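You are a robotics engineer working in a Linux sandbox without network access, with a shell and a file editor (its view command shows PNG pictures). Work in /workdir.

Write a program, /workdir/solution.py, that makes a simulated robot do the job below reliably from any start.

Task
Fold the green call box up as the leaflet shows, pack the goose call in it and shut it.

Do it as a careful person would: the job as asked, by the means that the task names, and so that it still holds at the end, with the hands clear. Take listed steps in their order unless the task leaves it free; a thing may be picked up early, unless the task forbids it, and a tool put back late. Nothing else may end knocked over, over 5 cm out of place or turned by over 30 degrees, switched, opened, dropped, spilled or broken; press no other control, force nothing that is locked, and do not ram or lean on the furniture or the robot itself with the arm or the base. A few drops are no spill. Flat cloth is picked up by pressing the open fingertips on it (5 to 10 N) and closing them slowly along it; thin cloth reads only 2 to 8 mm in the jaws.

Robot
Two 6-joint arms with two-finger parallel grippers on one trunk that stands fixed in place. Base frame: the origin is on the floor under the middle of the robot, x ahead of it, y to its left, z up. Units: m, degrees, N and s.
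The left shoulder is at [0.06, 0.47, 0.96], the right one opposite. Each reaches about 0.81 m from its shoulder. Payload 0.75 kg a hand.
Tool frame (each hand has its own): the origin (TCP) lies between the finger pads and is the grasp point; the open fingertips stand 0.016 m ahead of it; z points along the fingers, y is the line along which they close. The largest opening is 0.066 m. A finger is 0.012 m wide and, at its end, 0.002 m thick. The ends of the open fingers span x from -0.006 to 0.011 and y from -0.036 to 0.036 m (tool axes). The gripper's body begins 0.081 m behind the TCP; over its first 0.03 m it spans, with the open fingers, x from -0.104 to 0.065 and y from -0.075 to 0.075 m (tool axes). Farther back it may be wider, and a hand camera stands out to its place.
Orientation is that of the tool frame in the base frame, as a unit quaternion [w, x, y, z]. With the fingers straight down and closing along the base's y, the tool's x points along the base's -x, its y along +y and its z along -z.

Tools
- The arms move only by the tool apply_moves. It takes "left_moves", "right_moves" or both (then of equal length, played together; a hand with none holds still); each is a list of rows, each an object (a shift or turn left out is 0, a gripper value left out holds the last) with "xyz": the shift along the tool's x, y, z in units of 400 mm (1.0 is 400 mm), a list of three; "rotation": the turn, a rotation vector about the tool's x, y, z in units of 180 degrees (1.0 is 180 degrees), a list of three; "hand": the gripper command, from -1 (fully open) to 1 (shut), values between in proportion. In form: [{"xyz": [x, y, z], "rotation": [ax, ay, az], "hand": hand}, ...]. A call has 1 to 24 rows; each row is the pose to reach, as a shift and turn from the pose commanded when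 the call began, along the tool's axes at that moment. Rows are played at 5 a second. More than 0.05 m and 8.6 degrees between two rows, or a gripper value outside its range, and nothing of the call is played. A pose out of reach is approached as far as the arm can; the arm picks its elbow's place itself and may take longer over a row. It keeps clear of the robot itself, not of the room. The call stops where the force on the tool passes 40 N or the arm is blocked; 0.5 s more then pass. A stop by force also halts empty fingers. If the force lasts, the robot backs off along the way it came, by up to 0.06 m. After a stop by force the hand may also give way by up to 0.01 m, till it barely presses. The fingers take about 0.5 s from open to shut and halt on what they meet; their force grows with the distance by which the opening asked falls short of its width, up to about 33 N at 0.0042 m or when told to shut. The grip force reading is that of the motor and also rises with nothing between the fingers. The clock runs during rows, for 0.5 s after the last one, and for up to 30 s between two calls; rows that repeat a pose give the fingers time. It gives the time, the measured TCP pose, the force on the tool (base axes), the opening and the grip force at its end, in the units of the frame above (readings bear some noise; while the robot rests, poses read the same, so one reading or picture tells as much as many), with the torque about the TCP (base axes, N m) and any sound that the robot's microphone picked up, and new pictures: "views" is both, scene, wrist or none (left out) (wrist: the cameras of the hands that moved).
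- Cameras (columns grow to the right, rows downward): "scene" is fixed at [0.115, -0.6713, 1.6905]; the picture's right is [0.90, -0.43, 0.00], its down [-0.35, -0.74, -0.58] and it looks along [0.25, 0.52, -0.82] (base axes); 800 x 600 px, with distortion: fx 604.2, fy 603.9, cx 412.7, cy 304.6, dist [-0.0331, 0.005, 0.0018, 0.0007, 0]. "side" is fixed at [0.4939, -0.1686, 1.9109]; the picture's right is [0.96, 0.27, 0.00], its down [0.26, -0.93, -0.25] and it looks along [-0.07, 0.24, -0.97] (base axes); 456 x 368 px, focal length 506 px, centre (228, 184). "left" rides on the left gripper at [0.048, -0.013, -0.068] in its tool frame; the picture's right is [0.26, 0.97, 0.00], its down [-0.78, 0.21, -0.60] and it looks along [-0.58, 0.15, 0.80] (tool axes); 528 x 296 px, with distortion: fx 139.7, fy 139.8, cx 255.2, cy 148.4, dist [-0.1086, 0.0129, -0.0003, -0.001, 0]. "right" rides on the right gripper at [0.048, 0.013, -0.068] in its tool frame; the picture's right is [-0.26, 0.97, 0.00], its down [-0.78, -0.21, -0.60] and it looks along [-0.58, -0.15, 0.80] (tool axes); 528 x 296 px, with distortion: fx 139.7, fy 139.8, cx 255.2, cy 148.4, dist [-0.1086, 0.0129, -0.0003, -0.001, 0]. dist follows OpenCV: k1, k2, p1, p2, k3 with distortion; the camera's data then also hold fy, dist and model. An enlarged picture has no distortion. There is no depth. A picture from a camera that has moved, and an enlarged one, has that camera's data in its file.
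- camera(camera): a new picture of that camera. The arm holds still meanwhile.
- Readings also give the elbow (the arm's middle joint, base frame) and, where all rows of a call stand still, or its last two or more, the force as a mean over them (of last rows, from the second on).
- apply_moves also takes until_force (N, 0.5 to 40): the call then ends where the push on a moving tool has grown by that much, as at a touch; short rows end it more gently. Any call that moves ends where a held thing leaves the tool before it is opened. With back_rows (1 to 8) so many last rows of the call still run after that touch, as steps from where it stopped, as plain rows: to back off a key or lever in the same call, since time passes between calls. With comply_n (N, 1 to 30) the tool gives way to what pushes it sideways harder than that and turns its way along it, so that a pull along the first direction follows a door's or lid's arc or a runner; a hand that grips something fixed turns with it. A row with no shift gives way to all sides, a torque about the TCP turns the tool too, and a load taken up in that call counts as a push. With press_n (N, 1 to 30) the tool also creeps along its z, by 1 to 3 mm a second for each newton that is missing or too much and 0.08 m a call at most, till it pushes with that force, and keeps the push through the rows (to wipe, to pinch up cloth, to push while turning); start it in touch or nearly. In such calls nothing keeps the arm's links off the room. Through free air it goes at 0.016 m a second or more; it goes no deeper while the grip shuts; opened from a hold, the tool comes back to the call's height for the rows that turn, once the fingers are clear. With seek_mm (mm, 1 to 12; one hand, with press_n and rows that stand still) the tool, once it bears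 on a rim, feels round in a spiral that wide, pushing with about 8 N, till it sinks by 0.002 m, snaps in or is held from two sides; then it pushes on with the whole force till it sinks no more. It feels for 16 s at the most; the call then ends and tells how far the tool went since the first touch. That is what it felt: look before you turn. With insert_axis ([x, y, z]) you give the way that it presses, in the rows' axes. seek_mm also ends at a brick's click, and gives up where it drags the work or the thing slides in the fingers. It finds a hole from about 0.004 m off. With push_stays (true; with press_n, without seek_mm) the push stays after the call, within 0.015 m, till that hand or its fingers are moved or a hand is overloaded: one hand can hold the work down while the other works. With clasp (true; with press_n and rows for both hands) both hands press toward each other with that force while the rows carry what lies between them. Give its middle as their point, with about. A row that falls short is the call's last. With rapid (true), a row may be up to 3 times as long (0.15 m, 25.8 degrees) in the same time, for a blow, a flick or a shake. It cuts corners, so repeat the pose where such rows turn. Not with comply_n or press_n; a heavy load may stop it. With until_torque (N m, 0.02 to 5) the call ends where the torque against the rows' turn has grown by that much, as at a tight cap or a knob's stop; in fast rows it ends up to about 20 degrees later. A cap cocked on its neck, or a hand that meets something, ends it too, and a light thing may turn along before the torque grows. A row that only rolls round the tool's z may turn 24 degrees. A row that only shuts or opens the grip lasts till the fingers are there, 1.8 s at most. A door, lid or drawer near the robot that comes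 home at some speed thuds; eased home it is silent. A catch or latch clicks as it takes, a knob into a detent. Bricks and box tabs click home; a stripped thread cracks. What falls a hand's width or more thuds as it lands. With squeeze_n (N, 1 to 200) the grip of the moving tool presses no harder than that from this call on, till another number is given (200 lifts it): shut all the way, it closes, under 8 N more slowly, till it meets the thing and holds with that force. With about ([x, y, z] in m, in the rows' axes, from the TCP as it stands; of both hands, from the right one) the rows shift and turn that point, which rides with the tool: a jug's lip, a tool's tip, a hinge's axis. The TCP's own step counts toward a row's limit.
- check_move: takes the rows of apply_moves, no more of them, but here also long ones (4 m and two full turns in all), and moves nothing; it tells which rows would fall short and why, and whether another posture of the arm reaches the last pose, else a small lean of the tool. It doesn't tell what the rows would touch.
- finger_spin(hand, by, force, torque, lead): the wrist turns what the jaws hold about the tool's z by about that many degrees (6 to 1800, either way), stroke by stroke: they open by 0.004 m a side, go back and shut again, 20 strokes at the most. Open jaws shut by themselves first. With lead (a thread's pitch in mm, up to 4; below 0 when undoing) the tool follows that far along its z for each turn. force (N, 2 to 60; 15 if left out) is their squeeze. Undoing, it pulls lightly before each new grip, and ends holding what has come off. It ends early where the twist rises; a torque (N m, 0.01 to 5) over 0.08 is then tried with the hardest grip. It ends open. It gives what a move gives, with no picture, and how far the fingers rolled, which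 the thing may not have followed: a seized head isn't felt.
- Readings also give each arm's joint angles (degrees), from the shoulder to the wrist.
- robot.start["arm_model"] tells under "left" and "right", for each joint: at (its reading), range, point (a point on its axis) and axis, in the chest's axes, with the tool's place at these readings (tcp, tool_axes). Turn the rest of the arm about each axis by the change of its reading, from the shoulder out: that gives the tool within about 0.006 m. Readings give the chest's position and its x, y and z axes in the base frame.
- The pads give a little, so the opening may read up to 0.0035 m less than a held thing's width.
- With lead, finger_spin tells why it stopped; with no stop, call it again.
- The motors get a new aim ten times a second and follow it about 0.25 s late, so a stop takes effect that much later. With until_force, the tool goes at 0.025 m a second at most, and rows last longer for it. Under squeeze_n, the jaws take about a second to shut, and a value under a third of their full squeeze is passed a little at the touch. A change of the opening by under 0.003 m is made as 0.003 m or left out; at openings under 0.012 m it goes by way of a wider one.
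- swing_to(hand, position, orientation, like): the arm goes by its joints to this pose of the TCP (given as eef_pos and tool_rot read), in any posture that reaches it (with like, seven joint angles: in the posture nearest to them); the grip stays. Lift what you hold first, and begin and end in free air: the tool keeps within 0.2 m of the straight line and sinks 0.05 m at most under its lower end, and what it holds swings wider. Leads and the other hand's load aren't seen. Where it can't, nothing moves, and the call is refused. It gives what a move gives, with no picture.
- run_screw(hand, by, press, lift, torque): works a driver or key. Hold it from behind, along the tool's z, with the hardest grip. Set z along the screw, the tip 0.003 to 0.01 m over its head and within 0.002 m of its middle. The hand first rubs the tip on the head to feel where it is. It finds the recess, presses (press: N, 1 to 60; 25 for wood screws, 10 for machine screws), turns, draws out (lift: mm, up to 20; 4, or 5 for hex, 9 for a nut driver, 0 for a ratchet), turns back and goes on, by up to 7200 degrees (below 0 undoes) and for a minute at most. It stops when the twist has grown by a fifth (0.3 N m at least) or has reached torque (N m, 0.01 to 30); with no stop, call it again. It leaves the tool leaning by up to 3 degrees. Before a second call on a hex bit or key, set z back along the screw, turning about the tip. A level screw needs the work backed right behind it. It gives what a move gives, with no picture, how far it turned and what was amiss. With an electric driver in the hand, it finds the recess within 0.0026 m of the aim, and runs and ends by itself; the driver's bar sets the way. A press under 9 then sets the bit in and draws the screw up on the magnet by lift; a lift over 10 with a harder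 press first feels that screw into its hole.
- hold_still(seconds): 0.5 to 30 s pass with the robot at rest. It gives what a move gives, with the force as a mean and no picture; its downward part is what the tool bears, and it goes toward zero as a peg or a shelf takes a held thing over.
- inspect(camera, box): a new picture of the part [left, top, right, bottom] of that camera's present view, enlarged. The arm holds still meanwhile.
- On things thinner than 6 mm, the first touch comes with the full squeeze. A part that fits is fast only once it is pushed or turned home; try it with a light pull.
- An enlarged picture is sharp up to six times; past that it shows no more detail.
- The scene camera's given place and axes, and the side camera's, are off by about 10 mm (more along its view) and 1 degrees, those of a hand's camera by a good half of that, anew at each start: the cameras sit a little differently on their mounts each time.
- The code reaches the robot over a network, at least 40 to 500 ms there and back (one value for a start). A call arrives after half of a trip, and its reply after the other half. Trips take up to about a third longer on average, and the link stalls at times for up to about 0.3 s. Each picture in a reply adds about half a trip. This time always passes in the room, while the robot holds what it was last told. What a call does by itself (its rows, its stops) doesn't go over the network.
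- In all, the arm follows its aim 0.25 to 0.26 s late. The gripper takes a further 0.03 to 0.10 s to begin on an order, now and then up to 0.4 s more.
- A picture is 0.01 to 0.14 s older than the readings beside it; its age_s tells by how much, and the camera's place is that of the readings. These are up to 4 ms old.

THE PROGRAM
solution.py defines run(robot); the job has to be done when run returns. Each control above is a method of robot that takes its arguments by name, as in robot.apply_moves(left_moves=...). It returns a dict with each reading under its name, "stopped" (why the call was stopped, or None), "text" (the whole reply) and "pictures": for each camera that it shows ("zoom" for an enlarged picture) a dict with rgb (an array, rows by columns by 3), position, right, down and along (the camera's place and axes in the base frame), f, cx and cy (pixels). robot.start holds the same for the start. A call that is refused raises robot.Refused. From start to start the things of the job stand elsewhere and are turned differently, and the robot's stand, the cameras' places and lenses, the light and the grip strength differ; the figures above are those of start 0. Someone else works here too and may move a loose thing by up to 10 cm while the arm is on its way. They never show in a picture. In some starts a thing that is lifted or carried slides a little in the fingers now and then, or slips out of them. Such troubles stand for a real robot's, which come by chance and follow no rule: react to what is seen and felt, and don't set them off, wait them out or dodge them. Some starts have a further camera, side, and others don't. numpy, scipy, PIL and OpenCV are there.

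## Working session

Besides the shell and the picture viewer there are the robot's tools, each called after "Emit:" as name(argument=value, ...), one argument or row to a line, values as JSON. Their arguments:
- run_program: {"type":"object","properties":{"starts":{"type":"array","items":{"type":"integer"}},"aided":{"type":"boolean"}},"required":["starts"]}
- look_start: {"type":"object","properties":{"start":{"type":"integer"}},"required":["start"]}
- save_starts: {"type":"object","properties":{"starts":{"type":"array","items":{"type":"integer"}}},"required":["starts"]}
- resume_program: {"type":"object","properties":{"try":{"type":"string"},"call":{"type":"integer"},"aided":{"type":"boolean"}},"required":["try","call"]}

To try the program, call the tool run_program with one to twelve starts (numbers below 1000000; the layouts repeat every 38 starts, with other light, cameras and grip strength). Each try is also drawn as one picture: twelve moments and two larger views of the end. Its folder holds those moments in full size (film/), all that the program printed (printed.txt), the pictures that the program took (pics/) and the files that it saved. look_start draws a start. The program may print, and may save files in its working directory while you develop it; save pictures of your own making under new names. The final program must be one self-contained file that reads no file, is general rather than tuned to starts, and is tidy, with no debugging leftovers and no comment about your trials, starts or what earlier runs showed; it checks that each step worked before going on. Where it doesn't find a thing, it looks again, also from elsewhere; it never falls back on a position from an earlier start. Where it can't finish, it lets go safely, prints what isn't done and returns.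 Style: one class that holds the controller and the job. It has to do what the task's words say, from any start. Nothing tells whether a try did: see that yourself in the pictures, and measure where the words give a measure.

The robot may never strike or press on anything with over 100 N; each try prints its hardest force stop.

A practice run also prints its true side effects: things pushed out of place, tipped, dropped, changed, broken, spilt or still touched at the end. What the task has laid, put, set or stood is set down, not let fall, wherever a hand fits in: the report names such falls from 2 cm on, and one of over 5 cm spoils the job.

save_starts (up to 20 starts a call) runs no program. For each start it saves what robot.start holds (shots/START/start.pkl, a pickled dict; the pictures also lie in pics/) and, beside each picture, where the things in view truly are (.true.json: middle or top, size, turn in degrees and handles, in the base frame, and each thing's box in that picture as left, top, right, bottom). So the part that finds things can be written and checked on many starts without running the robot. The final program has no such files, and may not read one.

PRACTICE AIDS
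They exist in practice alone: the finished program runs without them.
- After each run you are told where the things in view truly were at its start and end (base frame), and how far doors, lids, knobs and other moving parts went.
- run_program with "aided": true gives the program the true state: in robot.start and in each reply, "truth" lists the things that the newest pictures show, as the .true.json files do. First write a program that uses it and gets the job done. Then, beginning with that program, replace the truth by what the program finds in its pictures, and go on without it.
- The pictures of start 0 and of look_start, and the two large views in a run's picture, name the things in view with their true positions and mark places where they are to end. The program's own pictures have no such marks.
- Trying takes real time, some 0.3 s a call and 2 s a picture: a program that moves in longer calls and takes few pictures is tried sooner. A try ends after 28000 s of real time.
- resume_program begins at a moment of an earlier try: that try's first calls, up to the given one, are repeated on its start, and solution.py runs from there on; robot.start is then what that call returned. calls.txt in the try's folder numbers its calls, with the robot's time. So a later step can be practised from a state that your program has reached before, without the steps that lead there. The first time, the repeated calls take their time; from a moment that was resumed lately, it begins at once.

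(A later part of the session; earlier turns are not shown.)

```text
truly, at the start (base frame, m): green call box middle [0.312, 0.157, 0.741], turned -68.0 degrees; goose call middle [0.351, -0.247, 0.756], turned 133.0 degrees; green call box inside top [0.315, 0.159, 0.743], turned -68.0 degrees; green call box back wall middle [0.388, 0.188, 0.741], turned to -0.0 degrees (shut 90.0, open 0.0); green call box left back ear middle [0.342, 0.297, 0.741], turned to 0.0 degrees (shut 90.0, open 0.0); green call box lid middle [0.462, 0.219, 0.741], turned to -0.0 degrees (shut 90.0, open 0.0); green call box left outer wall middle [0.263, 0.277, 0.741], turned to -0.0 degrees (shut 90.0, open 0.0); green call box left lid wing middle [0.421, 0.32, 0.741], turned to 0.0 degrees (shut 90.0, open 0.0); green call box right back ear middle [0.431, 0.079, 0.741], turned to 0.0 degrees (shut 90.0, open 0.0); green call box front wall middle [0.236, 0.127, 0.741], turned to 0.0 degrees (shut 90.0, open 0.0); green call box left wall top middle [0.25, 0.308, 0.741], turned to -0.0 degrees (shut 90.0, open 0.0); green call box right lid wing middle [0.503, 0.118, 0.741], turned to 0.0 degrees (shut 90.0, open 0.0); green call box right outer wall middle [0.36, 0.038, 0.741], turned to -0.0 degrees (shut 90.0, open 0.0); green call box left front ear middle [0.193, 0.236, 0.741], turned to -0.0 degrees (shut 90.0, open 0.0); green call box tuck flap middle [0.533, 0.248, 0.741], turned to -0.0 degrees (shut 90.0, open 0.0); green call box left inner wall middle [0.238, 0.339, 0.741], turned to -0.0 degrees (shut 90.0, open 0.0)
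truly, at the end (base frame, m): green call box middle [0.361, 0.018, 0.741], turned -89.0 degrees; goose call middle [0.365, 0.013, 0.759], turned 91.0 degrees; green call box right wall top middle [0.362, -0.077, 0.802], turned to 93.2 degrees (shut 90.0, open 0.0); green call box left wall top middle [0.36, 0.113, 0.802], turned to 91.3 degrees (shut 90.0, open 0.0); green call box right outer wall middle [0.362, -0.081, 0.772], turned to 89.6 degrees (shut 90.0, open 0.0); green call box left outer wall middle [0.36, 0.116, 0.772], turned to 89.6 degrees (shut 90.0, open 0.0); green call box right front ear middle [0.333, -0.077, 0.771], turned to 90.0 degrees (shut 90.0, open 0.0); green call box right inner wall middle [0.362, -0.074, 0.772], turned to 86.2 degrees (shut 90.0, open 0.0); green call box right lid wing middle [0.363, -0.067, 0.778], turned to 96.0 degrees (shut 90.0, open 0.0); green call box left front ear middle [0.331, 0.113, 0.771], turned to 89.5 degrees (shut 90.0, open 0.0); green call box left inner wall middle [0.36, 0.109, 0.773], turned to 88.0 degrees (shut 90.0, open 0.0); green call box left lid wing middle [0.362, 0.103, 0.778], turned to 95.4 degrees (shut 90.0, open 0.0); green call box right back ear middle [0.39, -0.077, 0.77], turned to 90.0 degrees (shut 90.0, open 0.0); green call box left back ear middle [0.388, 0.113, 0.77], turned to 89.5 degrees (shut 90.0, open 0.0); green call box lid middle [0.361, 0.018, 0.8], turned to 91.5 degrees (shut 90.0, open 0.0); green call box front wall middle [0.309, 0.017, 0.772], turned to 89.2 degrees (shut 90.0, open 0.0)
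truly, parts that move: green call box back wall turns from 90 (shut) to 0 (open) degrees: -0 at the start, -0.4 to 152.8 on the way, 90.2 at the end; green call box left back ear turns from 90 (shut) to 0 (open) degrees: 0 at the start, -46.7 to 167.4 on the way, 89.5 at the end; green call box lid turns from 90 (shut) to 0 (open) degrees: -0 at the start, -92.1 to 91.5 on the way, 91.5 at the end; green call box left outer wall turns from 90 (shut) to 0 (open) degrees: -0 at the start, -0 to 90.8 on the way, 89.6 at the end; green call box left lid wing turns from 90 (shut) to 0 (open) degrees: 0 at the start, 0 to 162.2 on the way, 95.4 at the end; green call box right back ear turns from 90 (shut) to 0 (open) degrees: 0 at the start, -46.7 to 163.2 on the way, 90 at the end; green call box front wall turns from 90 (shut) to 0 (open) degrees: 0 at the start, 0 to 148.6 on the way, 89.2 at the end; green call box left wall top turns from 90 (shut) to 0 (open) degrees: -0 at the start, -0.1 to 98 on the way, 91.3 at the end
The box is folded, packed and shut.

start 97: the program ran to its end; ended at 711 s after 350 calls; force stops 0; side effects: none; picture: runs/080_start97/film.png
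truly, at the start (base frame, m): green call box middle [0.341, 0.03, 0.741], turned -77.0 degrees; goose call middle [0.399, -0.267, 0.756], turned -80.0 degrees; green call box inside top [0.345, 0.03, 0.743], turned -77.0 degrees; green call box right inner wall middle [0.387, -0.161, 0.741], turned to -0.0 degrees (shut 90.0, open 0.0); green call box right wall top middle [0.379, -0.129, 0.741], turned to -0.0 degrees (shut 90.0, open 0.0); green call box right outer wall middle [0.371, -0.096, 0.741], turned to -0.0 degrees (shut 90.0, open 0.0); green call box right front ear middle [0.29, -0.103, 0.741], turned to -0.0 degrees (shut 90.0, open 0.0); green call box right back ear middle [0.447, -0.066, 0.741], turned to 0.0 degrees (shut 90.0, open 0.0); green call box left outer wall middle [0.311, 0.155, 0.741], turned to -0.0 degrees (shut 90.0, open 0.0); green call box back wall middle [0.421, 0.049, 0.741], turned to -0.0 degrees (shut 90.0, open 0.0); green call box left back ear middle [0.392, 0.162, 0.741], turned to 0.0 degrees (shut 90.0, open 0.0); green call box left wall top middle [0.304, 0.188, 0.741], turned to -0.0 degrees (shut 90.0, open 0.0); green call box front wall middle [0.262, 0.011, 0.741], turned to 0.0 degrees (shut 90.0, open 0.0); green call box left front ear middle [0.236, 0.125, 0.741], turned to -0.0 degrees (shut 90.0, open 0.0); green call box left inner wall middle [0.296, 0.22, 0.741], turned to -0.0 degrees (shut 90.0, open 0.0); green call box lid middle [0.499, 0.067, 0.741], turned to -0.0 degrees (shut 90.0, open 0.0)
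truly, at the end (base frame, m): green call box middle [0.294, -0.183, 0.741], turned -78.0 degrees; goose call middle [0.262, -0.17, 0.759], turned -75.0 degrees; green call box inside top [0.298, -0.182, 0.743], turned -78.0 degrees; green call box right wall top middle [0.314, -0.276, 0.803], turned to 87.0 degrees (shut 90.0, open 0.0); green call box right outer wall middle [0.314, -0.279, 0.772], turned to 89.6 degrees (shut 90.0, open 0.0); green call box right lid wing middle [0.313, -0.265, 0.778], turned to 95.8 degrees (shut 90.0, open 0.0); green call box right inner wall middle [0.313, -0.272, 0.773], turned to 92.4 degrees (shut 90.0, open 0.0); green call box right front ear middle [0.285, -0.282, 0.771], turned to 89.9 degrees (shut 90.0, open 0.0); green call box right back ear middle [0.341, -0.27, 0.77], turned to 89.8 degrees (shut 90.0, open 0.0); green call box lid middle [0.295, -0.183, 0.8], turned to 91.5 degrees (shut 90.0, open 0.0); green call box back wall middle [0.344, -0.172, 0.772], turned to 91.1 degrees (shut 90.0, open 0.0); green call box front wall middle [0.244, -0.193, 0.772], turned to 89.3 degrees (shut 90.0, open 0.0); green call box tuck flap middle [0.247, -0.192, 0.771], turned to 88.1 degrees (shut 90.0, open 0.0); green call box left wall top middle [0.275, -0.089, 0.802], turned to 91.7 degrees (shut 90.0, open 0.0); green call box left lid wing middle [0.278, -0.097, 0.778], turned to 89.0 degrees (shut 90.0, open 0.0); green call box left inner wall middle [0.276, -0.093, 0.773], turned to 87.6 degrees (shut 90.0, open 0.0)
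truly, parts that move: green call box right inner wall turns from 90 (shut) to 0 (open) degrees: -0 at the start, -0.1 to 107.7 on the way, 92.4 at the end; green call box right wall top turns from 90 (shut) to 0 (open) degrees: -0 at the start, -0.1 to 98.8 on the way, 87 at the end; green call box right outer wall turns from 90 (shut) to 0 (open) degrees: -0 at the start, -0 to 90.6 on the way, 89.6 at the end; green call box right front ear turns from 90 (shut) to 0 (open) degrees: -0 at the start, -29 to 172 on the way, 89.9 at the end; green call box right back ear turns from 90 (shut) to 0 (open) degrees: 0 at the start, -34.9 to 164.1 on the way, 89.8 at the end; green call box left outer wall turns from 90 (shut) to 0 (open) degrees: -0 at the start, -0 to 90.8 on the way, 89.6 at the end; green call box back wall turns from 90 (shut) to 0 (open) degrees: -0 at the start, -0.3 to 149.8 on the way, 91.1 at the end; green call box left back ear turns from 90 (shut) to 0 (open) degrees: 0 at the start, -34.9 to 165.8 on the way, 89.5 at the end
Not done: shut the lid (the box is not to be seen in a shape that is known).
```

```bash
cd /workdir && bash dev/sum.sh 080 | head -80 && wc -l src/*.py
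```

```text
runs/080_start86
  cal 42 box=(337,61,741,21) call=(384,-362,756,85)
  parked 54 call=(583,-275,756,90)
  loose 118 box=(341,52,742,94) F=26 Lid=9
  walls 147 box=(345,47,741,95) F=88 Lid=-1 B=90 Rfe=-12 Lfe=-12 Lbe=-20 Rbe=-20 bears 3.5 #127stop look0.88
  faced 155 box=(390,-3,741,1)
  earsL 178 box=(389,-5,741,1) F=74 B=74 Lfe=103 Lbe=96
  earsR 201 Rfe=103 Rbe=97
  sideL 228 box=(404,-3,741,-11) F=89 B=89 Lfe=90 Lbe=90 Li=85 Lo=90 Lt=94 #219click tab t84 i96
  sideR 251 box=(405,1,741,11) Ro=90 Rfe=90 Rbe=90 Rt=94 Ri=86 #242click tab t86 i93
  wingL 271 box=(365,16,741,0) Lw=95 look0.74
  wings 291 box=(364,17,741,-1) Rw=97 look0.75
  flap 307 box=(363,19,741,1) Lid=-46 T=65
  packed 325 box=(360,18,741,1) call=(364,7,759,91)
  shut 350 box=(357,17,741,2) call=(363,7,759,91) Lid=92 T=88 look0.88
  END 
runs/080_start87
  cal 42 box=(317,86,741,14) call=(582,-177,756,-105)
  parked 44 
  loose 97 box=(340,47,742,93) F=22 Lid=13 look0.88 look0.89 look0.87
  walls 123 box=(343,40,741,94) F=91 Lid=-2 Lfe=-21 Rfe=-21 B=88 Lbe=-13 Rbe=-13 bears 4.3
  faced 131 box=(386,-5,741,-1)
  earsL 154 box=(385,-6,741,-1) F=75 Lfe=103 B=73 Lbe=98
  earsR 177 box=(384,-5,741,-1) Rfe=103 Rbe=99
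  sideL 204 box=(400,-7,741,-12) F=90 Lfe=90 B=88 Lbe=90 Lo=90 Li=86 Lt=93 #195click tab t82 i97
  sideR 227 box=(400,-3,741,11) Ro=90 Rfe=90 Rbe=90 Ri=86 Rt=94 #218click tab t81 i98
  wingL 247 box=(359,14,741,-1) Lw=96 look0.82
  wings 267 box=(358,13,741,0) Rw=97 look0.80
  flap 283 box=(358,16,741,0) Lid=-46 T=64
  failedpacked 294  WITHDRAW FAILED-packed
  failedpacked 305  WITHDRAW FAILED-packed
  failedpacked 316  WITHDRAW FAILED-packed
  END 
runs/080_start88
  cal 42 box=(292,61,741,28) call=(472,-143,756,-78)
  parked 52 call=(586,-274,756,-90)
  loose 105 box=(345,52,742,93) F=21 Lid=14
  walls 134 box=(348,46,741,93) F=89 Lid=-2 Lfe=-13 Rfe=-13 B=90 Lbe=-19 Rbe=-19 bears 2.6 #114stop look1.02{'front':(109,89)}
  faced 142 box=(393,-1,741,0) F=85 B=86 look0.90{'front':(112,85)}
  earsL 165 box=(392,-2,741,0) F=75 Lfe=103 B=74 Lbe=97
  earsR 188 Rfe=103 Rbe=98
  sideL 215 box=(405,-5,741,-12) F=89 Lo=90 Lfe=90 B=88 Lbe=90 Li=85 Lt=94 #206click tab t83 i96
  sideR 238 box=(407,3,741,11) Ro=90 Rfe=90 Rbe=90 Rt=94 Ri=85 #229click tab t84 i96
  wingL 258 box=(363,15,741,-1) Lw=98 look0.72
  wings 278 box=(364,15,741,-1) Rw=97 look0.74
  flap 294 box=(362,17,741,0) Lid=-46 T=61
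  packed 312 box=(360,16,741,0) call=(363,11,759,-89)
  shut 337 box=(366,15,741,-3) call=(369,10,759,-92) Lid=92 T=88 look0.84{'lid':(128,92)}
  END 
runs/080_start89
  cal 42 box=(351,120,741,-7) call=(479,-119,756,-165)
  parked 52 call=(584,-269,756,-90)
  loose 129 box=(342,52,742,95) F=19 Lid=13
  walls 154 box=(344,47,741,96) F=89 Lid=-2 T=10 Lfe=-14 Rfe=-14 B=88 Lbe=-13 Rbe=-13 bears 4.1 look1.06{'front':(103,89),'flap':(0,10)}
  faced 161 box=(387,5,741,1) look0.88{'flap':(0,10)}
  earsL 183 box=(386,3,741,1) F=74 Lfe=103 B=71 Lbe=97 look1.01{'flap':(0,10)}
  earsR 205 box=(385,4,741,1) Rfe=103 Rbe=98 look1.02{'flap':(0,10)}
  sideL 231 box=(401,-1,741,-11) Lo=90 F=90 Lfe=90 B=88 Lbe=90 Li=86 Lt=94 #223click tab t83 i96 look0.99{'flap':(0,10)}
  sideR 253 box=(402,5,741,12) Ro=90 Rfe=90 Rbe=90 Rt=94 Ri=85 #245click tab t84 i96 look0.99{'flap':(0,10)}
  wingL 272 box=(361,18,741,0) Lw=94 look0.79{'flap':(0,10)}
  wings 291 box=(359,19,741,1) Rw=97 look0.76
  flap 306 box=(359,20,741,1) Lid=-46 T=64
  packed 323 box=(357,20,741,1) call=(361,16,759,-89)
  shut 347 box=(358,18,741,1) call=(362,14,759,-89) Lid=92 T=88 look0.81{'lid':(128,92)}
  END 
runs/080_start90
  cal 42 box=(331,33,741,17) call=(357,-281,756,-60)
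  parked 52 call=(583,-274,756,-90)
  loose 105 box=(349,51,742,92) F=19 Lid=13 look0.88 look0.88 look0.89
  walls 131 box=(351,44,741,92) F=89 Lid=-2 Lfe=-15 Rfe=-15 B=87 Lbe=-12 Rbe=-12 bears 2.2
  faced 139 box=(389,-5,741,0)
  earsL 162 box=(388,-5,741,0) F=73 Lfe=103 B=72 Lbe=97
  earsR 185 Rfe=103 Rbe=98
  sideL 212 box=(405,-8,741,-12) F=90 Lo=90 Lfe=90 B=88 Lbe=90 Li=85 Lt=94 #203click tab t82 i97
  sideR 235 box=(404,-3,741,11) Ro=90 Rfe=90 Rbe=90 Rt=94 Ri=85 #226click tab t86 i94
  wingL 255 box=(363,15,741,-1) Lw=96 look0.77
  wings 275 box=(363,16,741,0) Rw=96 look0.73
  flap 291 box=(362,17,741,0) Lid=-46 T=64 look0.88
  packed 309 box=(359,17,741,0) call=(362,9,759,-89)
  END box=(295,-171,741,11) call=(264,-162,759,-80) Lid=91 T=88 Rt=84 Ri=95 look0.00 WITHDRAW
  155 src/a_head.py
  111 src/b_card.py
  231 src/b_eyes.py
  195 src/c_ctl.py
   83 src/d_look.py
  193 src/e_fold.py
  175 src/f_sides.py
  239 src/g_lid.py
   54 src/h_job.py
 1436 total
```

```bash
cd /workdir && cat src/a_head.py src/c_ctl.py
```

```text
"""Fold the green call box, pack the goose call in it and shut it.

Lengths are in mm, angles in degrees, forces in N. The box frame has its origin on the table under the middle of the
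base, u toward the lid, v to the left and w up. Hand poses in it are written for the left hand and mirrored for the
right, so that a positive v always means the hand's own side.
"""
import re
from collections import namedtuple
from contextlib import suppress
from functools import partial

import cv2
import numpy as np
from scipy.ndimage import map_coordinates
from scipy.optimize import least_squares
from scipy.spatial.transform import Rotation

HANDS = ('left', 'right')
SIDE = {'left': 1, 'right': -1}
OTHER = {'left': 'right', 'right': 'left'}
OPEN = 66.0
FULL_GRIP = 200
TABLE = 740.0

# The arm: shoulder, links, joint limits and joint stiffness (N m per radian).
SHOULDER = {h: np.array([60.0, 470.0 * SIDE[h], 960.0]) for h in HANDS}
UPPER_ARM, FOREARM, WRIST = np.array([59.55, 0.0, 300.0]), 300.0, 199.7
TOOL_AT_ZERO = np.array([[0, 0, 1.0], [0, 1, 0], [-1, 0, 0]])
LIMITS = np.array([[-175, -104, 2, -175, -105, -175], [175, 70, 178, 175, 126, 175]])
STIFFNESS = np.array([80.0, 210.0, 250.0, 70.0, 170.0, 50.0])
# How far a joint rests from its aim after moving up (first row) or down; shoulder and elbow per N m of weight.
TRAIL = np.array([[-0.1, 0.02, 0.02, -0.3, -0.4, -0.25], [0.12, 0.225, 0.3, 0.3, 0.1, 0.25]])
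DOWN = np.diag([-1.0, 1.0, -1.0])

Pose = namedtuple('Pose', 'p R gap push')


class Trouble(Exception):
    """A step of the job could not be done."""


class Snag(Trouble):
    """A move was stopped for good."""


def cosd(a):
    return np.cos(np.radians(a))


def sind(a):
    return np.sin(np.radians(a))


def unit(v):
    return np.asarray(v, float) / np.linalg.norm(v)


def wrap(a, period=360):
    return (a + period / 2) % period - period / 2


def rx(a):
    return np.array([[1, 0, 0], [0, cosd(a), -sind(a)], [0, sind(a), cosd(a)]])


def ry(a):
    return np.array([[cosd(a), 0, sind(a)], [0, 1, 0], [-sind(a), 0, cosd(a)]])


def rz(a):
    return np.array([[cosd(a), -sind(a), 0], [sind(a), cosd(a), 0], [0, 0, 1]])


def turn_by(vector):
    return Rotation.from_rotvec(vector, degrees=True).as_matrix()


def turn_of(R):
    return Rotation.from_matrix(R).as_rotvec(degrees=True)


def aim(roll=0, out=0, back=0):
    """A tool pointing down, rolled about the vertical, leant out to its own side and then back toward the lid."""
    return ry(back) @ rx(-out) @ rz(roll) @ DOWN


def aside(hand):
    """A pose clear of the work and of the cameras' view of it."""
    return Pose(np.array([340, 380 * SIDE[hand], 960.0]), DOWN, OPEN, np.zeros(3))


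def blend(a, b, t):
    return Pose(a.p + t * (b.p - a.p), a.R @ turn_by(t * turn_of(a.R.T @ b.R)), a.gap + t * (b.gap - a.gap),
                a.push + t * (b.push - a.push))


def linkage(hand, q):
    """The TCP, the tool's axes, and a point on and the direction of every joint axis."""
    s, shoulder = -SIDE[hand], SHOULDER[hand]
    upper = rz(s * q[0]) @ ry(q[1])
    fore = upper @ ry(q[2] - 90)
    tool = fore @ rx(s * q[3]) @ ry(q[4])
    elbow = shoulder + upper @ UPPER_ARM
    wrist = elbow + FOREARM * fore[:, 0]
    points = np.array([shoulder, shoulder, elbow, wrist, wrist, wrist])
    axes = np.array([[0, 0, s], upper[:, 1], upper[:, 1], s * fore[:, 0], tool[:, 1], s * tool[:, 0]])
    return wrist + WRIST * tool[:, 0], tool @ rx(s * q[5]) @ TOOL_AT_ZERO, points, axes


def forward(hand, q):
    return linkage(hand, q)[:2]


def jacobian(hand, q):
    """The TCP's shift per radian of each joint."""
    p, _, points, axes = linkage(hand, q)
    return np.cross(axes, p - points).T


def inverse(hand, p, R, near=None):
    """The joint angles that reach a pose with the elbow up, or None: nearest to `near`, else with the wrist down."""
    s, length = -SIDE[hand], np.linalg.norm(UPPER_ARM)
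    wrist = p - WRIST * R[:, 2] - SHOULDER[hand]
    waist, out, far = np.degrees(np.arctan2(wrist[1], wrist[0])), np.hypot(*wrist[:2]), np.linalg.norm(wrist)
    if not 100 < far < length + FOREARM - 0.1:
        return None
    rise = np.degrees(np.arctan2(wrist[2], out) + np.arccos((length**2 + far**2 - FOREARM**2) / (2 * length * far)))
    shoulder = 90 - rise - np.degrees(np.arctan2(UPPER_ARM[0], UPPER_ARM[2]))
    dip = np.degrees(np.arctan2(length * sind(rise) - wrist[2], out - length * cosd(rise)))
    M = (rz(waist) @ ry(dip)).T @ R @ TOOL_AT_ZERO.T
    found = []
    for g in (1, -1):
        last = [s * np.arctan2(g * M[1, 0], -g * M[2, 0]), g * np.arccos(np.clip(M[0, 0], -1, 1)),
                s * np.arctan2(g * M[0, 1], g * M[0, 2])]
        found.append(np.r_[s * waist, shoulder, dip - shoulder + 90, np.degrees(last)])
    if near is None:
        return found[0]
    return min((near + wrap(q - near) for q in found), key=lambda q: np.abs(q - near).sum())


def trail(hand, q, way):
    """How far the joints come to rest from their aim, given the way (+1, -1 or 0) each has last moved."""
    p, R, (shoulder, _, elbow, wrist, *_), _ = linkage(hand, q)
    out = unit(np.r_[(wrist - shoulder)[:2], 0])
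    masses = [(0.8, shoulder + 0.7 * (elbow - shoulder)), (0.32, elbow + 0.35 * (wrist - elbow)),
              (0.41, elbow + 0.88 * (wrist - elbow)), (0.12, wrist + 50 * R[:, 2]), (0.85, p + R @ [-18, 0, -95])]
    load = np.ones(6)
    load[1] = 0.00981 * sum(m * (x - shoulder) @ out for m, x in masses)
    load[2] = 0.00981 * sum(m * (x - elbow) @ out for m, x in masses[1:])
    return load * (TRAIL[0] + TRAIL[1] + way * (TRAIL[0] - TRAIL[1])) / 2


def strain(hand, q, push):
    """How far the joints' aims must lead for the tool to push with a force."""
    return np.degrees(jacobian(hand, q).T @ push / 1000 / STIFFNESS)


class BoxPacker:
    """The controller of both arms and the job."""

    def __init__(self, robot):
        self.robot = robot
        self.reply = robot.start
        self.offset = {h: np.zeros(6) for h in HANDS}
        self.way = {h: np.zeros(6) for h in HANDS}
        self.command = {h: self.reading(h) for h in HANDS}
        self.goal = {h: Pose(*self.reading(h), OPEN, np.zeros(3)) for h in HANDS}
        self.box = {**FLAT, 'x': 350, 'y': 60, 'z': TABLE}
        self.known = dict.fromkeys(['flap', *WINGS], 0)  # creases that are locked or still flat
        self.sounds = []
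        self.calibrated = False
        self.mount = {}
        for camera, picture in robot.start['pictures'].items():
            view, (p, R) = view_of(picture), self.reading(camera) if camera in HANDS else (np.zeros(3), np.eye(3))
            self.mount[camera] = R.T @ (view.p - p), R.T @ view.R

    @property
    def origin(self):
        return np.array([self.box['x'], self.box['y'], TABLE])

    @property
    def yaw(self):
        return self.box['yaw']

    def expect(self, place, yaw):
        self.box.update(x=place[0], y=place[1], yaw=yaw)

    def in_box_frame(self, point):
        return rz(self.yaw).T @ (point - self.origin)

    # ---------------------------------------------------------------- the arms

    def call(self, name, **arguments):
        reply = getattr(self.robot, name)(**arguments)
        if 'left_eef_pos' in reply:
            self.reply = reply
        return reply

    def reading(self, hand):
        w, *xyz = self.reply[hand + '_tool_rot']
        return 1000 * np.array(self.reply[hand + '_eef_pos']), Rotation.from_quat(xyz + [w]).as_matrix()

    def joints(self, hand):
        """The six joint readings, refined by the finer reading of the TCP."""
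        q = np.delete(np.array(self.reply[hand + '_joint angles'], float), 2)
        J = np.radians(jacobian(hand, q))
        return q + J.T @ np.linalg.solve(J @ J.T + 2 * np.eye(3), self.reading(hand)[0] - forward(hand, q)[0])

    def pose(self, hand):
        """Where the tool truly is, as far as the calibration tells."""
        return Pose(*forward(hand, self.joints(hand) + self.offset[hand]), self.goal[hand].gap, np.zeros(3))

    def gap(self, hand):
        return 1000 * self.reply[hand + '_finger_gap']

    def bears(self, hand):
        """Whether something holds the pushing hand back: with nothing there, the soft arm goes on past its goal."""
        return (self.pose(hand).p - self.goal[hand].p) @ unit(self.goal[hand].push) < 12

    def move(self, step=45, turn=8, firm=False, **arguments):
        """Lead one hand or both through lists of poses, in rows of at most `step` and `turn`."""
        routes = {h: arguments.pop(h) for h in HANDS if h in arguments}
        paths = {h: [self.goal[h]] for h in routes}
        for i in range(max(map(len, routes.values()))):
            legs = {h: (paths[h][-1], route[min(i, len(route) - 1)]) for h, route in routes.items()}
            size = max(max(np.linalg.norm(b.p - a.p) / step, np.linalg.norm(turn_of(a.R.T @ b.R)) / turn)
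                       for a, b in legs.values())
            count = max(1, int(np.ceil(size - 1e-6)))
            for h, (a, b) in legs.items():
                paths[h] += [blend(a, b, (k + 1) / count) for k in range(count)]
        self.play({h: self.aims(h, path, firm) for h, path in paths.items()}, **arguments)

    def aims(self, hand, path, firm=False):
        """For each pose after the first, the pose to command so that the soft joints get there.

        With `firm` the push is a least value: the friction of shoulder and elbow is taken to work against it.
        """
        q, way, held, rows = self.joints(hand), self.way[hand], None, []
        for pose in path:
            q = inverse(hand, pose.p, pose.R, q + self.offset[hand])
            if q is None:
                raise Snag('the %s arm cannot reach its work' % hand)
            q = q - self.offset[hand]
            lead = strain(hand, q, pose.push)
            target = q + lead
            if held is None:
                held = target
                continue
            moved = np.abs(target - held) > 0.06
            way, held = np.where(moved, np.sign(target - held), way), np.where(moved, target, held)
            if firm:
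                way[1:3] = np.where(np.abs(lead) > 0.1, np.sign(lead), way)[1:3]
            rows.append((Pose(*forward(hand, target - trail(hand, q, way)), pose.gap, pose.push), pose, way))
        return rows

    def play(self, rows, again='.', **options):
        """Send rows of (command, goal, way), split to the size and number that a call takes.

        The readings hold friction and jolts, so a first stop whose reason matches `again` does not end the move.
        """
        steps = {h: [] for h in rows}
        last = {h: Pose(*self.command[h], self.goal[h].gap, np.zeros(3)) for h in rows}
        for row in zip(*rows.values()):
            size = max(max(np.linalg.norm(r[0].p - last[h].p) / 49.5,
                           np.linalg.norm(turn_of(last[h].R.T @ r[0].R)) / 8.55) for h, r in zip(rows, row))
            count = max(1, int(np.ceil(size)))
            for h, r in zip(rows, row):
                steps[h] += [(blend(last[h], r[0], (k + 1) / count), r[1], r[2]) for k in range(count)]
                last[h] = r[0]
        for first in range(0, max(map(len, steps.values())), 24):
            moves = {}
            for h in steps:
                part, (p, R) = steps[h][first:first + 24], self.command[h]
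                moves[h + '_moves'] = [dict(xyz=(R.T @ (c.p - p) / 400).tolist(),
                                            rotation=(turn_of(R.T @ c.R) / 180).tolist(),
                                            hand=float(np.clip(1 - 2 * c.gap / OPEN, -1, 1))) for c, _, _ in part]
                self.command[h], self.goal[h], self.way[h] = part[-1][0][:2], part[-1][1], part[-1][2]
            reply = self.call('apply_moves', **moves, **options)
            self.sounds.append(reply.get('heard') or '')
            if reply['stopped']:
                holding = {h: [goal] * 2 for h, goal in self.goal.items() if h not in rows and goal.push.any()}
                for h in HANDS:
                    self.take_over(h)
                if holding and again:
                    self.move(step=10, again=None, **holding)
                row = again and re.search(r'row (\d+).*' + again, reply['stopped'])
                if not row:
                    raise Snag(reply['stopped'])
                return self.move(step=12, again=None, **options, **{
                    h: [goal for _, goal, _ in steps[h][first + int(row[1]) - 1:]] for h in steps})
            if 'out of reach' in reply['text']:
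                for h in steps:
                    self.take_over(h)
                return

    def steer(self, hand, poses, step=8):
        """Go from pose to pose, learning on the way the sideways force that the soft waist joint has to make up for."""
        extra = np.zeros(3)
        for pose in poses:
            self.move(step=step, **{hand: [pose._replace(push=pose.push + extra)]})
            lever = jacobian(hand, self.joints(hand))[:, 0]
            lag = lever @ (pose.p - self.pose(hand).p) / (lever @ lever)
            extra += 900 * STIFFNESS[0] * lag * lever / (lever @ lever)
            extra *= min(1, 8 / np.linalg.norm(extra))

    def travel(self, **poses):
        """Take hands through free air by their joints, to the posture with the wrist bent downward."""
        ends = {h: inverse(h, pose.p, pose.R) for h, pose in poses.items()}
        if any(q is None for q in ends.values()):
            raise Snag('an arm cannot reach its work')
        starts = {h: self.joints(h) + self.offset[h] for h in poses}
        count = 1
        while True:
            paths = {h: [Pose(*forward(h, starts[h] + k / count * (ends[h] - starts[h])), pose.gap, np.zeros(3))
                         for k in range(count + 1)] for h, pose in poses.items()}
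            size = max(max(np.linalg.norm(b.p - a.p) / 47, np.linalg.norm(turn_of(a.R.T @ b.R)) / 8.3,
                           np.abs(ends[h] - starts[h]).max() / count / 12)
                       for h, path in paths.items() for a, b in zip(path, path[1:]))
            if size <= 1:
                return self.play({h: self.aims(h, path) for h, path in paths.items()})
            count = max(count + 1, int(count * size))

    def take_over(self, hand):
        """Command the pose that keeps the hand where it is: rows count from the commanded pose, which a stop hides."""
        q, self.goal[hand], self.way[hand] = self.joints(hand), self.pose(hand), np.zeros(6)
        p, R = self.command[hand] = forward(hand, q - trail(hand, q, 0))
        try:
            self.call('swing_to', hand=hand, position=(p / 1000).tolist(),
                      orientation=np.roll(Rotation.from_matrix(R).as_quat(), 1).tolist())
        except self.robot.Refused:  # too near the other hand for a swing
            self.command[hand] = self.reading(hand)

    def wait(self, seconds):
        self.call('hold_still', seconds=seconds)

    def tip(self, hand, point, R, gap=0.0, finger=0, push=(0, 0, 0), depth=0.0):
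        """The pose that puts a fingertip (+1 or -1 along the tool's y, 0 between them) at a point of the box frame.

        With `depth` the place that far up the fingers goes there instead.
        """
        mirror = np.diag([1.0, SIDE[hand], 1.0])
        axes = rz(self.yaw) @ mirror
        tcp = np.asarray(point, float) - R @ [2.5, finger * gap / 2, 16 - depth]
        return Pose(self.origin + axes @ tcp, axes @ R @ mirror, float(gap), axes @ np.asarray(push, float))

    def shifted(self, hand, by, gap=None):
        """The hand's goal, moved in the box frame and with no push."""
        goal = self.goal[hand]
        by = rz(self.yaw) @ np.multiply(by, [1, SIDE[hand], 1])
        return Pose(goal.p + by, goal.R, goal.gap if gap is None else gap, np.zeros(3))
```

```bash
cd /workdir && cat src/g_lid.py src/h_job.py
```

```text
    # ---------------------------------------------------------------- the call and the lid

    def find_call(self, near=None):
        """The call's centre and heading: looked for close by if its place is about known, else over the whole table."""
        gazes = [((430, -220), 0, 12, -10, 270), ((430, -80), 0, 25, -15, 270), ((480, -200), 90, 0, -25, 300),
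                 ((380, 60), 0, 40, 0, 270), ((380, -330), 0, -10, -10, 270)]
        for gaze in ([] if near is None else [(near, 0, 15, -15, 190)]) + gazes:
            pose = self.gaze('right', *gaze)
            if inverse('right', pose.p, pose.R) is not None:
                self.travel(right=pose)
                misfit, *call = min(calls_in(self.view('right')), default=[99], key=lambda found: found[0])
                if misfit < 22:
                    return call
        raise Trouble('the goose call is not to be seen')

    def over_call(self, centre, heading, lean, height, gap):
        """The right hand astride the call, leaning along it."""
        R = rz(heading) @ ry(lean) @ DOWN
        return Pose(centre + [0, 0, 5 + height] - 2.5 * R[:, 0], R, float(gap), np.zeros(3))

    def grasp_for(self, *places):
        """How to turn and lean the hand so that it can hold the call at each of these centres and headings."""
        def cost(turn, lean):
            poses = [self.over_call(centre, heading + turn, lean, w, 0) for centre, heading in places for w in (0, 90)]
            if max(np.linalg.norm(pose.p - WRIST * pose.R[:, 2] - SHOULDER['right']) for pose in poses) > 590:
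                return np.inf
            rolls = np.array([inverse('right', pose.p, pose.R)[5] for pose in poses])
            return 10 * abs(lean) + np.abs(rolls).max() if np.ptp(rolls) < 190 and np.abs(rolls).max() < 165 else np.inf

        best = min(((turn, lean) for turn in (0, 180) for lean in range(-40, 41, 8)), key=lambda grasp: cost(*grasp))
        return best if cost(*best) < np.inf else None

    def take_call(self, centre, heading, lean):
        """Check from just above that the call still lies there, and grip it; its place if that worked."""
        for _ in range(3):
            hover = self.over_call(centre, heading, lean, 90, OPEN)
            self.travel(right=hover._replace(p=hover.p + 25 * hover.R[:, 0] * [1, 1, 0]))
            found = [call for misfit, *call in calls_in(self.view('right')) if misfit < 30]
            seen, seen_heading = min(found, default=(np.zeros(3), 0), key=lambda call: np.linalg.norm(call[0] - centre))
            moved, turned = np.linalg.norm(seen - centre), wrap(seen_heading - heading, 180)
            if moved > 40 or abs(turned) > 20:
                return None
            centre, heading = seen, heading + turned
            if moved < 12:
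                break
        self.move(step=15, right=[self.over_call(centre, heading, lean, *stage) for stage in
                                  ((50, OPEN), (0, OPEN), (0, OPEN), (0, 0), (0, 0))])
        return (centre, heading) if 22 < self.gap('right') < 38 else None

    def release_call(self):
        route = [self.shifted('right', (0, 0, w), OPEN) for w in (1, 1, 90)]
        self.move(step=20, right=route)

    def carry(self, route, step=30):
        """Take the call along a route; False if it has slipped out of the fingers."""
        with suppress(Snag):
            self.move(step=step, again='force', right=route)
        return self.gap('right') > 22

    def lay_call(self, centre, heading):
        """Carry the call low over the table to its waiting place; gives where to look for it next."""
        for turn in sorted(wrap(np.array([90, -90]) - heading), key=abs):
            grasp = self.grasp_for((centre, heading), (PARK, heading + turn))
            if grasp:
                break
        else:
            raise Trouble('the goose call is out of reach')
        heading, lean = heading + grasp[0], grasp[1]
        held = self.take_call(centre, heading, lean)
        if held:
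            middle = np.r_[min(500, (centre[0] + PARK[0]) / 2), (centre[1:] + PARK[1:]) / 2]
            route = [(*held, 14), (middle, heading + turn / 2, 14), (PARK, heading + turn, 14)]
            if self.carry([self.over_call(p, a, lean, w, 0) for p, a, w in route]):
                self.carry([self.over_call(PARK, heading + turn, lean, 0, 0)] * 2, step=5)
            centre = self.pose('right').p
        self.release_call()
        return centre

    def park_call(self):
        """Lay the call aside, where neither the card nor the hands will come."""
        centre = None
        for _ in range(7):
            centre, heading = self.find_call(centre)
            if centre[0] - 66 * abs(cosd(heading)) > 545:
                return
            centre = self.lay_call(centre, heading)
        raise Trouble('the goose call does not stay in the hand')

    def put_call_in(self, centre, heading):
        """Carry the call low to the side of the box, then over its wall, and lay it on the base."""
        def held(u, height, gap=0, v=0):
            return self.tip('right', (u, v, 19 + height), aim(-90, 0, -10), gap, depth=12)

        beside = self.origin + rz(self.yaw) @ [-40, -205, 16]
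        if self.in_box_frame(centre)[1] < -170:
            route = [self.over_call(centre, heading, 0, 14, 0), self.over_call(beside, self.yaw + 90, 0, 14, 0)]
        else:
            route = [self.over_call(p, a, 0, 90, 0) for p, a in ((centre, heading), (beside, self.yaw + 90))]
        if not (self.carry(route) and self.carry([held(-40, 88, v=195), held(-35, 88), held(-10, 50), held(2, 18)])
                and self.carry([held(2, 2)] * 2, step=4)):
            centre = self.pose('right').p
            self.move(step=20, right=[self.shifted('right', (-20, 0, 70), 0)])
            return centre
        self.move(step=20, right=[held(2, 2, 40), held(2, 2, 40), held(-7, 50, 40), held(-40, 110, 40)])
        return self.origin

    def replace_box(self):
        """Slide the box back to where its lid is worked on, if it has been shifted."""
        if np.linalg.norm(self.origin - LID_PLACE) > 20 or abs(wrap(self.yaw)) > 8:
            self.hold_front('left', LID_PLACE, 0, v=15)
            self.let_go('left')
            self.look(lid=15, flap=15)

    def pack_call(self):
        centre = PARK
        for _ in range(8):
            self.replace_box()
            self.travel(left=aside('left'))
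            centre, heading = self.find_call(centre)
            if (np.abs(self.in_box_frame(centre)[:2]) < (40, 70)).all():
                self.travel(right=self.tip('right', (-70, 200, 160), aim(0, 20, -20), OPEN))
                return
            heading = 80 + wrap(heading - 80, 180)
            if np.linalg.norm(centre + [0, 0, WRIST] - SHOULDER['right']) > 585:
                centre = self.lay_call(centre, heading)
                continue
            held = self.take_call(centre, heading, 0)
            if held:
                centre = self.put_call_in(*held)
                self.look(lid=15, flap=15)
            else:
                self.release_call()
        raise Trouble('the goose call does not stay in the hand')

    def turn_wing(self, hand, lid):
        """Pinch a wing from above and turn it in. If it were pushed, the soft lid would give way instead."""
        def astride(angle, gap=0, length=64):
            R = ry(-lid) @ rz(angle) @ aim(-90, 10)
            return self.tip(hand, on_lid(lid, length, 30 * sind(angle), 86.9 + 30 * cosd(angle)), R, gap)

        first = max(0, self.box[hand + ' wing'])
        self.travel(**{hand: astride(first, OPEN, 120)})
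        self.move(step=15, **{hand: [astride(first, gap) for gap in (OPEN, 0, 0)]})
        if self.gap(hand) < 1:
            raise Snag('the fingers missed the wing')
        self.move(**{hand: [astride(angle) for angle in np.linspace(first, 108, 8)[1:]]})
        self.move(**{hand: [astride(angle) for angle in (108, 92, 76, 60)]})
        self.move(step=15, **{hand: [astride(60, 24), astride(60, 24), astride(60, 24, 100)]})
        self.move(**{hand: [self.shifted(hand, (0, 70, 10))]})

    def squeeze_wing(self, hand, lid):
        """From the side, push the wing on round and squeeze it onto the lid: it then springs back to square."""
        def finger(angle, gap, clear=1.5, force=0):
            inside, out = 32 * sind(angle) - clear * cosd(angle), 32 * cosd(angle) + clear * sind(angle)
            return self.tip(hand, on_lid(lid, 50, inside, 86.9 + out), aim(-90, 68, -lid), gap, -1, (0, -force, 0))

        self.travel(**{hand: finger(85, 44, 85)})
        self.move(step=15, **{hand: [finger(80, 44, 35), finger(80, 42, 2, 3)]})
        for stages in (((100, 39, 2, 4), (115, 35, 2, 3)), ((130, 29, 1.5, 2), (147, 21), (165, 12))):
            self.move(step=10, **{hand: [finger(*stage) for stage in stages]})
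        self.wait(6)
        self.move(step=15, **{hand: [finger(140, 38, 3), finger(110, 46, 3), finger(85, 46, 6), finger(85, 46, 85)]})

    def fold_wing(self, hand):
        self.known.pop(hand + ' wing', None)
        lid = self.box['lid'] if abs(self.box['lid']) > 15 else -2
        self.hold_front(OTHER[hand], LID_PLACE, 0, v=15)
        if self.box[hand + ' wing'] < 45:
            self.turn_wing(hand, lid)
        self.squeeze_wing(hand, lid)
        self.box[hand + ' wing'] = 96
        self.let_go(OTHER[hand])

    def wing_folded(self, hand):
        self.look(**{'lid': 15, hand + ' wing': 90})
        return self.box[hand + ' wing'] > 77

    def fold_flap(self):
        """Pinch the tuck flap and bend it well past square. The lid is bent back by it, which makes room for packing."""
        def astride(lid, flap, gap=0, share=0, radius=28):
            place = on_lid(lid, LID, 0, 34) + radius * along(BACK, 90 + lid + flap)[0]
            force = share * (moment(-lid) + moment(flap)) / LID
            return self.tip('left', place, aim(-90, 15, -lid - flap), gap, push=-force * along(BACK, 90 + lid)[1])

        self.known.pop('flap', None)
        self.hold_front('right', LID_PLACE, 0, v=15)
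        lid, flap = self.box['lid'], self.box['flap']
        self.travel(left=astride(lid, flap + 15, OPEN, radius=90))
        self.move(step=20, left=[astride(lid, flap + 8, OPEN, radius=60)] + [astride(lid, flap, gap) for gap in (OPEN, 0, 0)])
        if self.gap('left') < 1:
            raise Snag('the fingers missed the flap')
        for stages in (((-20, 20), (-40, 45), (-60, 72)), ((-76, 95), (-86, 112), (-86, 121), (-86, 121))):
            self.move(step=12, left=[astride(lid, max(angle, flap), 0, 1) for lid, angle in stages])
        self.move(step=12, left=[astride(-72, 100, 0, 0.5), astride(-58, 80, 0, 0.2), astride(-46, 67)])
        self.box.update(lid=-46, flap=67)
        self.move(left=[astride(-46, 67, gap) for gap in (0, 44, 44)])
        self.move(step=15, left=[astride(-46, 67, 44, radius=85)])
        self.travel(left=aside('left'))
        self.let_go('right')

    def flap_folded(self):
        self.look(lid=45, flap=65)
        return self.box['flap'] > 45 and self.box['lid'] < -10

    def shut_lid(self):
        """Draw the lid down by its flap, squeeze the two together, lead the flap in and press the lid home."""
        def on_top(lid, flap, back, gap, force=0):
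            return self.tip('left', on_flap(lid, flap, 36) + [0, 10, 0], aim(-90, max(12, 18 - lid / 5), back), gap, -1, (0, 0, -force))

        def tent(lid, flap, down_lid):
            span = on_lid(lid, LID - down_lid, -1.5) - on_flap(lid, flap, 36)
            return on_top(lid, flap, -np.degrees(np.arctan2(span[2], span[0])), np.linalg.norm(span), 3)

        def press(lid, back, gap, force):
            return self.tip('left', on_lid(lid, 66, -1.5, 10), aim(-90, 12, back), gap, 1, (0, 0, -force))

        def brace(v, w, force=0):
            return self.laid_across('right', 10, v, w, force, 73)

        self.replace_box()
        start = on_top(self.box['lid'] - 10, 60, 0, OPEN)
        self.travel(left=start._replace(p=start.p + rz(self.yaw) @ [10, 30, 50]), right=brace(130, 90))
        self.move(step=20, left=[start], right=[brace(94, 75)])
        self.move(step=3, right=[brace(94, 66, 12)])
        self.steer('left', [on_top(-35, 66, 0, OPEN, 1), on_top(-17, 68, 5, 56, 2), on_top(0, 72, 12, 50, 3),
                            tent(15, 80, 16), tent(30, 92, 25), tent(42, 108, 30), tent(52, 116, 30), tent(60, 116, 31),
                            tent(68, 112, 32), press(69, -22, 52, 4), press(75, -10, OPEN, 6), press(84, -6, OPEN, 8),
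                            press(93, -3, OPEN, 11)])
        self.box.update(lid=91, flap=88)
        self.move(step=10, right=[brace(94, 66), brace(104, 76), brace(140, 100)])
        self.wait(8)
        self.move(step=10, left=[self.shifted('left', (0, 0, 10)), self.shifted('left', (0, 0, 60))])
        self.travel(**{h: aside(h) for h in HANDS})
        self.wait(20)

    def lid_shut(self):
        self.look(lid=60, **dict.fromkeys(WINGS, 90))
        return self.box['lid'] > 82 and min(map(self.box.get, WINGS)) > 70

    # ---------------------------------------------------------------- the job

    def steps(self):
        """What is to be done, in the leaflet's order: each step's name, its work and the check of that work."""
        return [('find the blank', self.calibrate, lambda: self.calibrated),
                ('lay the call aside', self.park_call, None),
                ('fold the front and back walls', self.fold_walls, self.walls_stand),
                ('turn the box', self.turn_box, self.box_placed),
                *(('fold the %s ears' % h, partial(self.fold_ears, h), partial(self.ears_in, h)) for h in HANDS),
                *(('lock the %s side' % h, partial(self.lock_side, h), partial(self.side_locked, h)) for h in HANDS),
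                *(('fold the %s wing' % h, partial(self.fold_wing, h), partial(self.wing_folded, h)) for h in HANDS),
                ('fold the flap', self.fold_flap, self.flap_folded),
                ('pack the call', self.pack_call, None),
                ('shut the lid', self.shut_lid, self.lid_shut)]

    def withdraw(self):
        """Ease the fingers, draw each hand back the way it points and take it aside."""
        for hand in HANDS:
            with suppress(Trouble, self.robot.Refused):
                self.take_over(hand)
                p, R, _, push = self.goal[hand]
                gap = min(OPEN, self.gap(hand) + 16)
                route = [Pose(p - back * R[:, 2] + [0, 0, up], R, gap, push) for back, up in ((0, 0), (0, 0), (70, 5), (80, 50))]
                self.move(step=15, squeeze_n=FULL_GRIP, **{hand: route})
        for hand in HANDS:
            with suppress(Trouble, self.robot.Refused):
                self.travel(**{hand: aside(hand)})
                self.take_over(hand)

    def attempt(self, work, check):
        """Do a step once. A step with no check of its own has seen to that when it ends without a snag."""
        try:
            work()
            return not check or check()
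        except Snag:
            self.withdraw()
            return bool(check) and check()

    def run(self):
        todo = self.steps()
        try:
            while todo:
                if not any(self.attempt(*todo[0][1:]) for _ in range(3)):
                    raise Trouble('three attempts did not do it')
                todo.pop(0)
            print('The box is folded, packed and shut.')
        except (Trouble, self.robot.Refused) as trouble:
            print('Not done: %s (%s).' % (', '.join(step[0] for step in todo), trouble))
            self.withdraw()


def run(robot):
    BoxPacker(robot).run()
```

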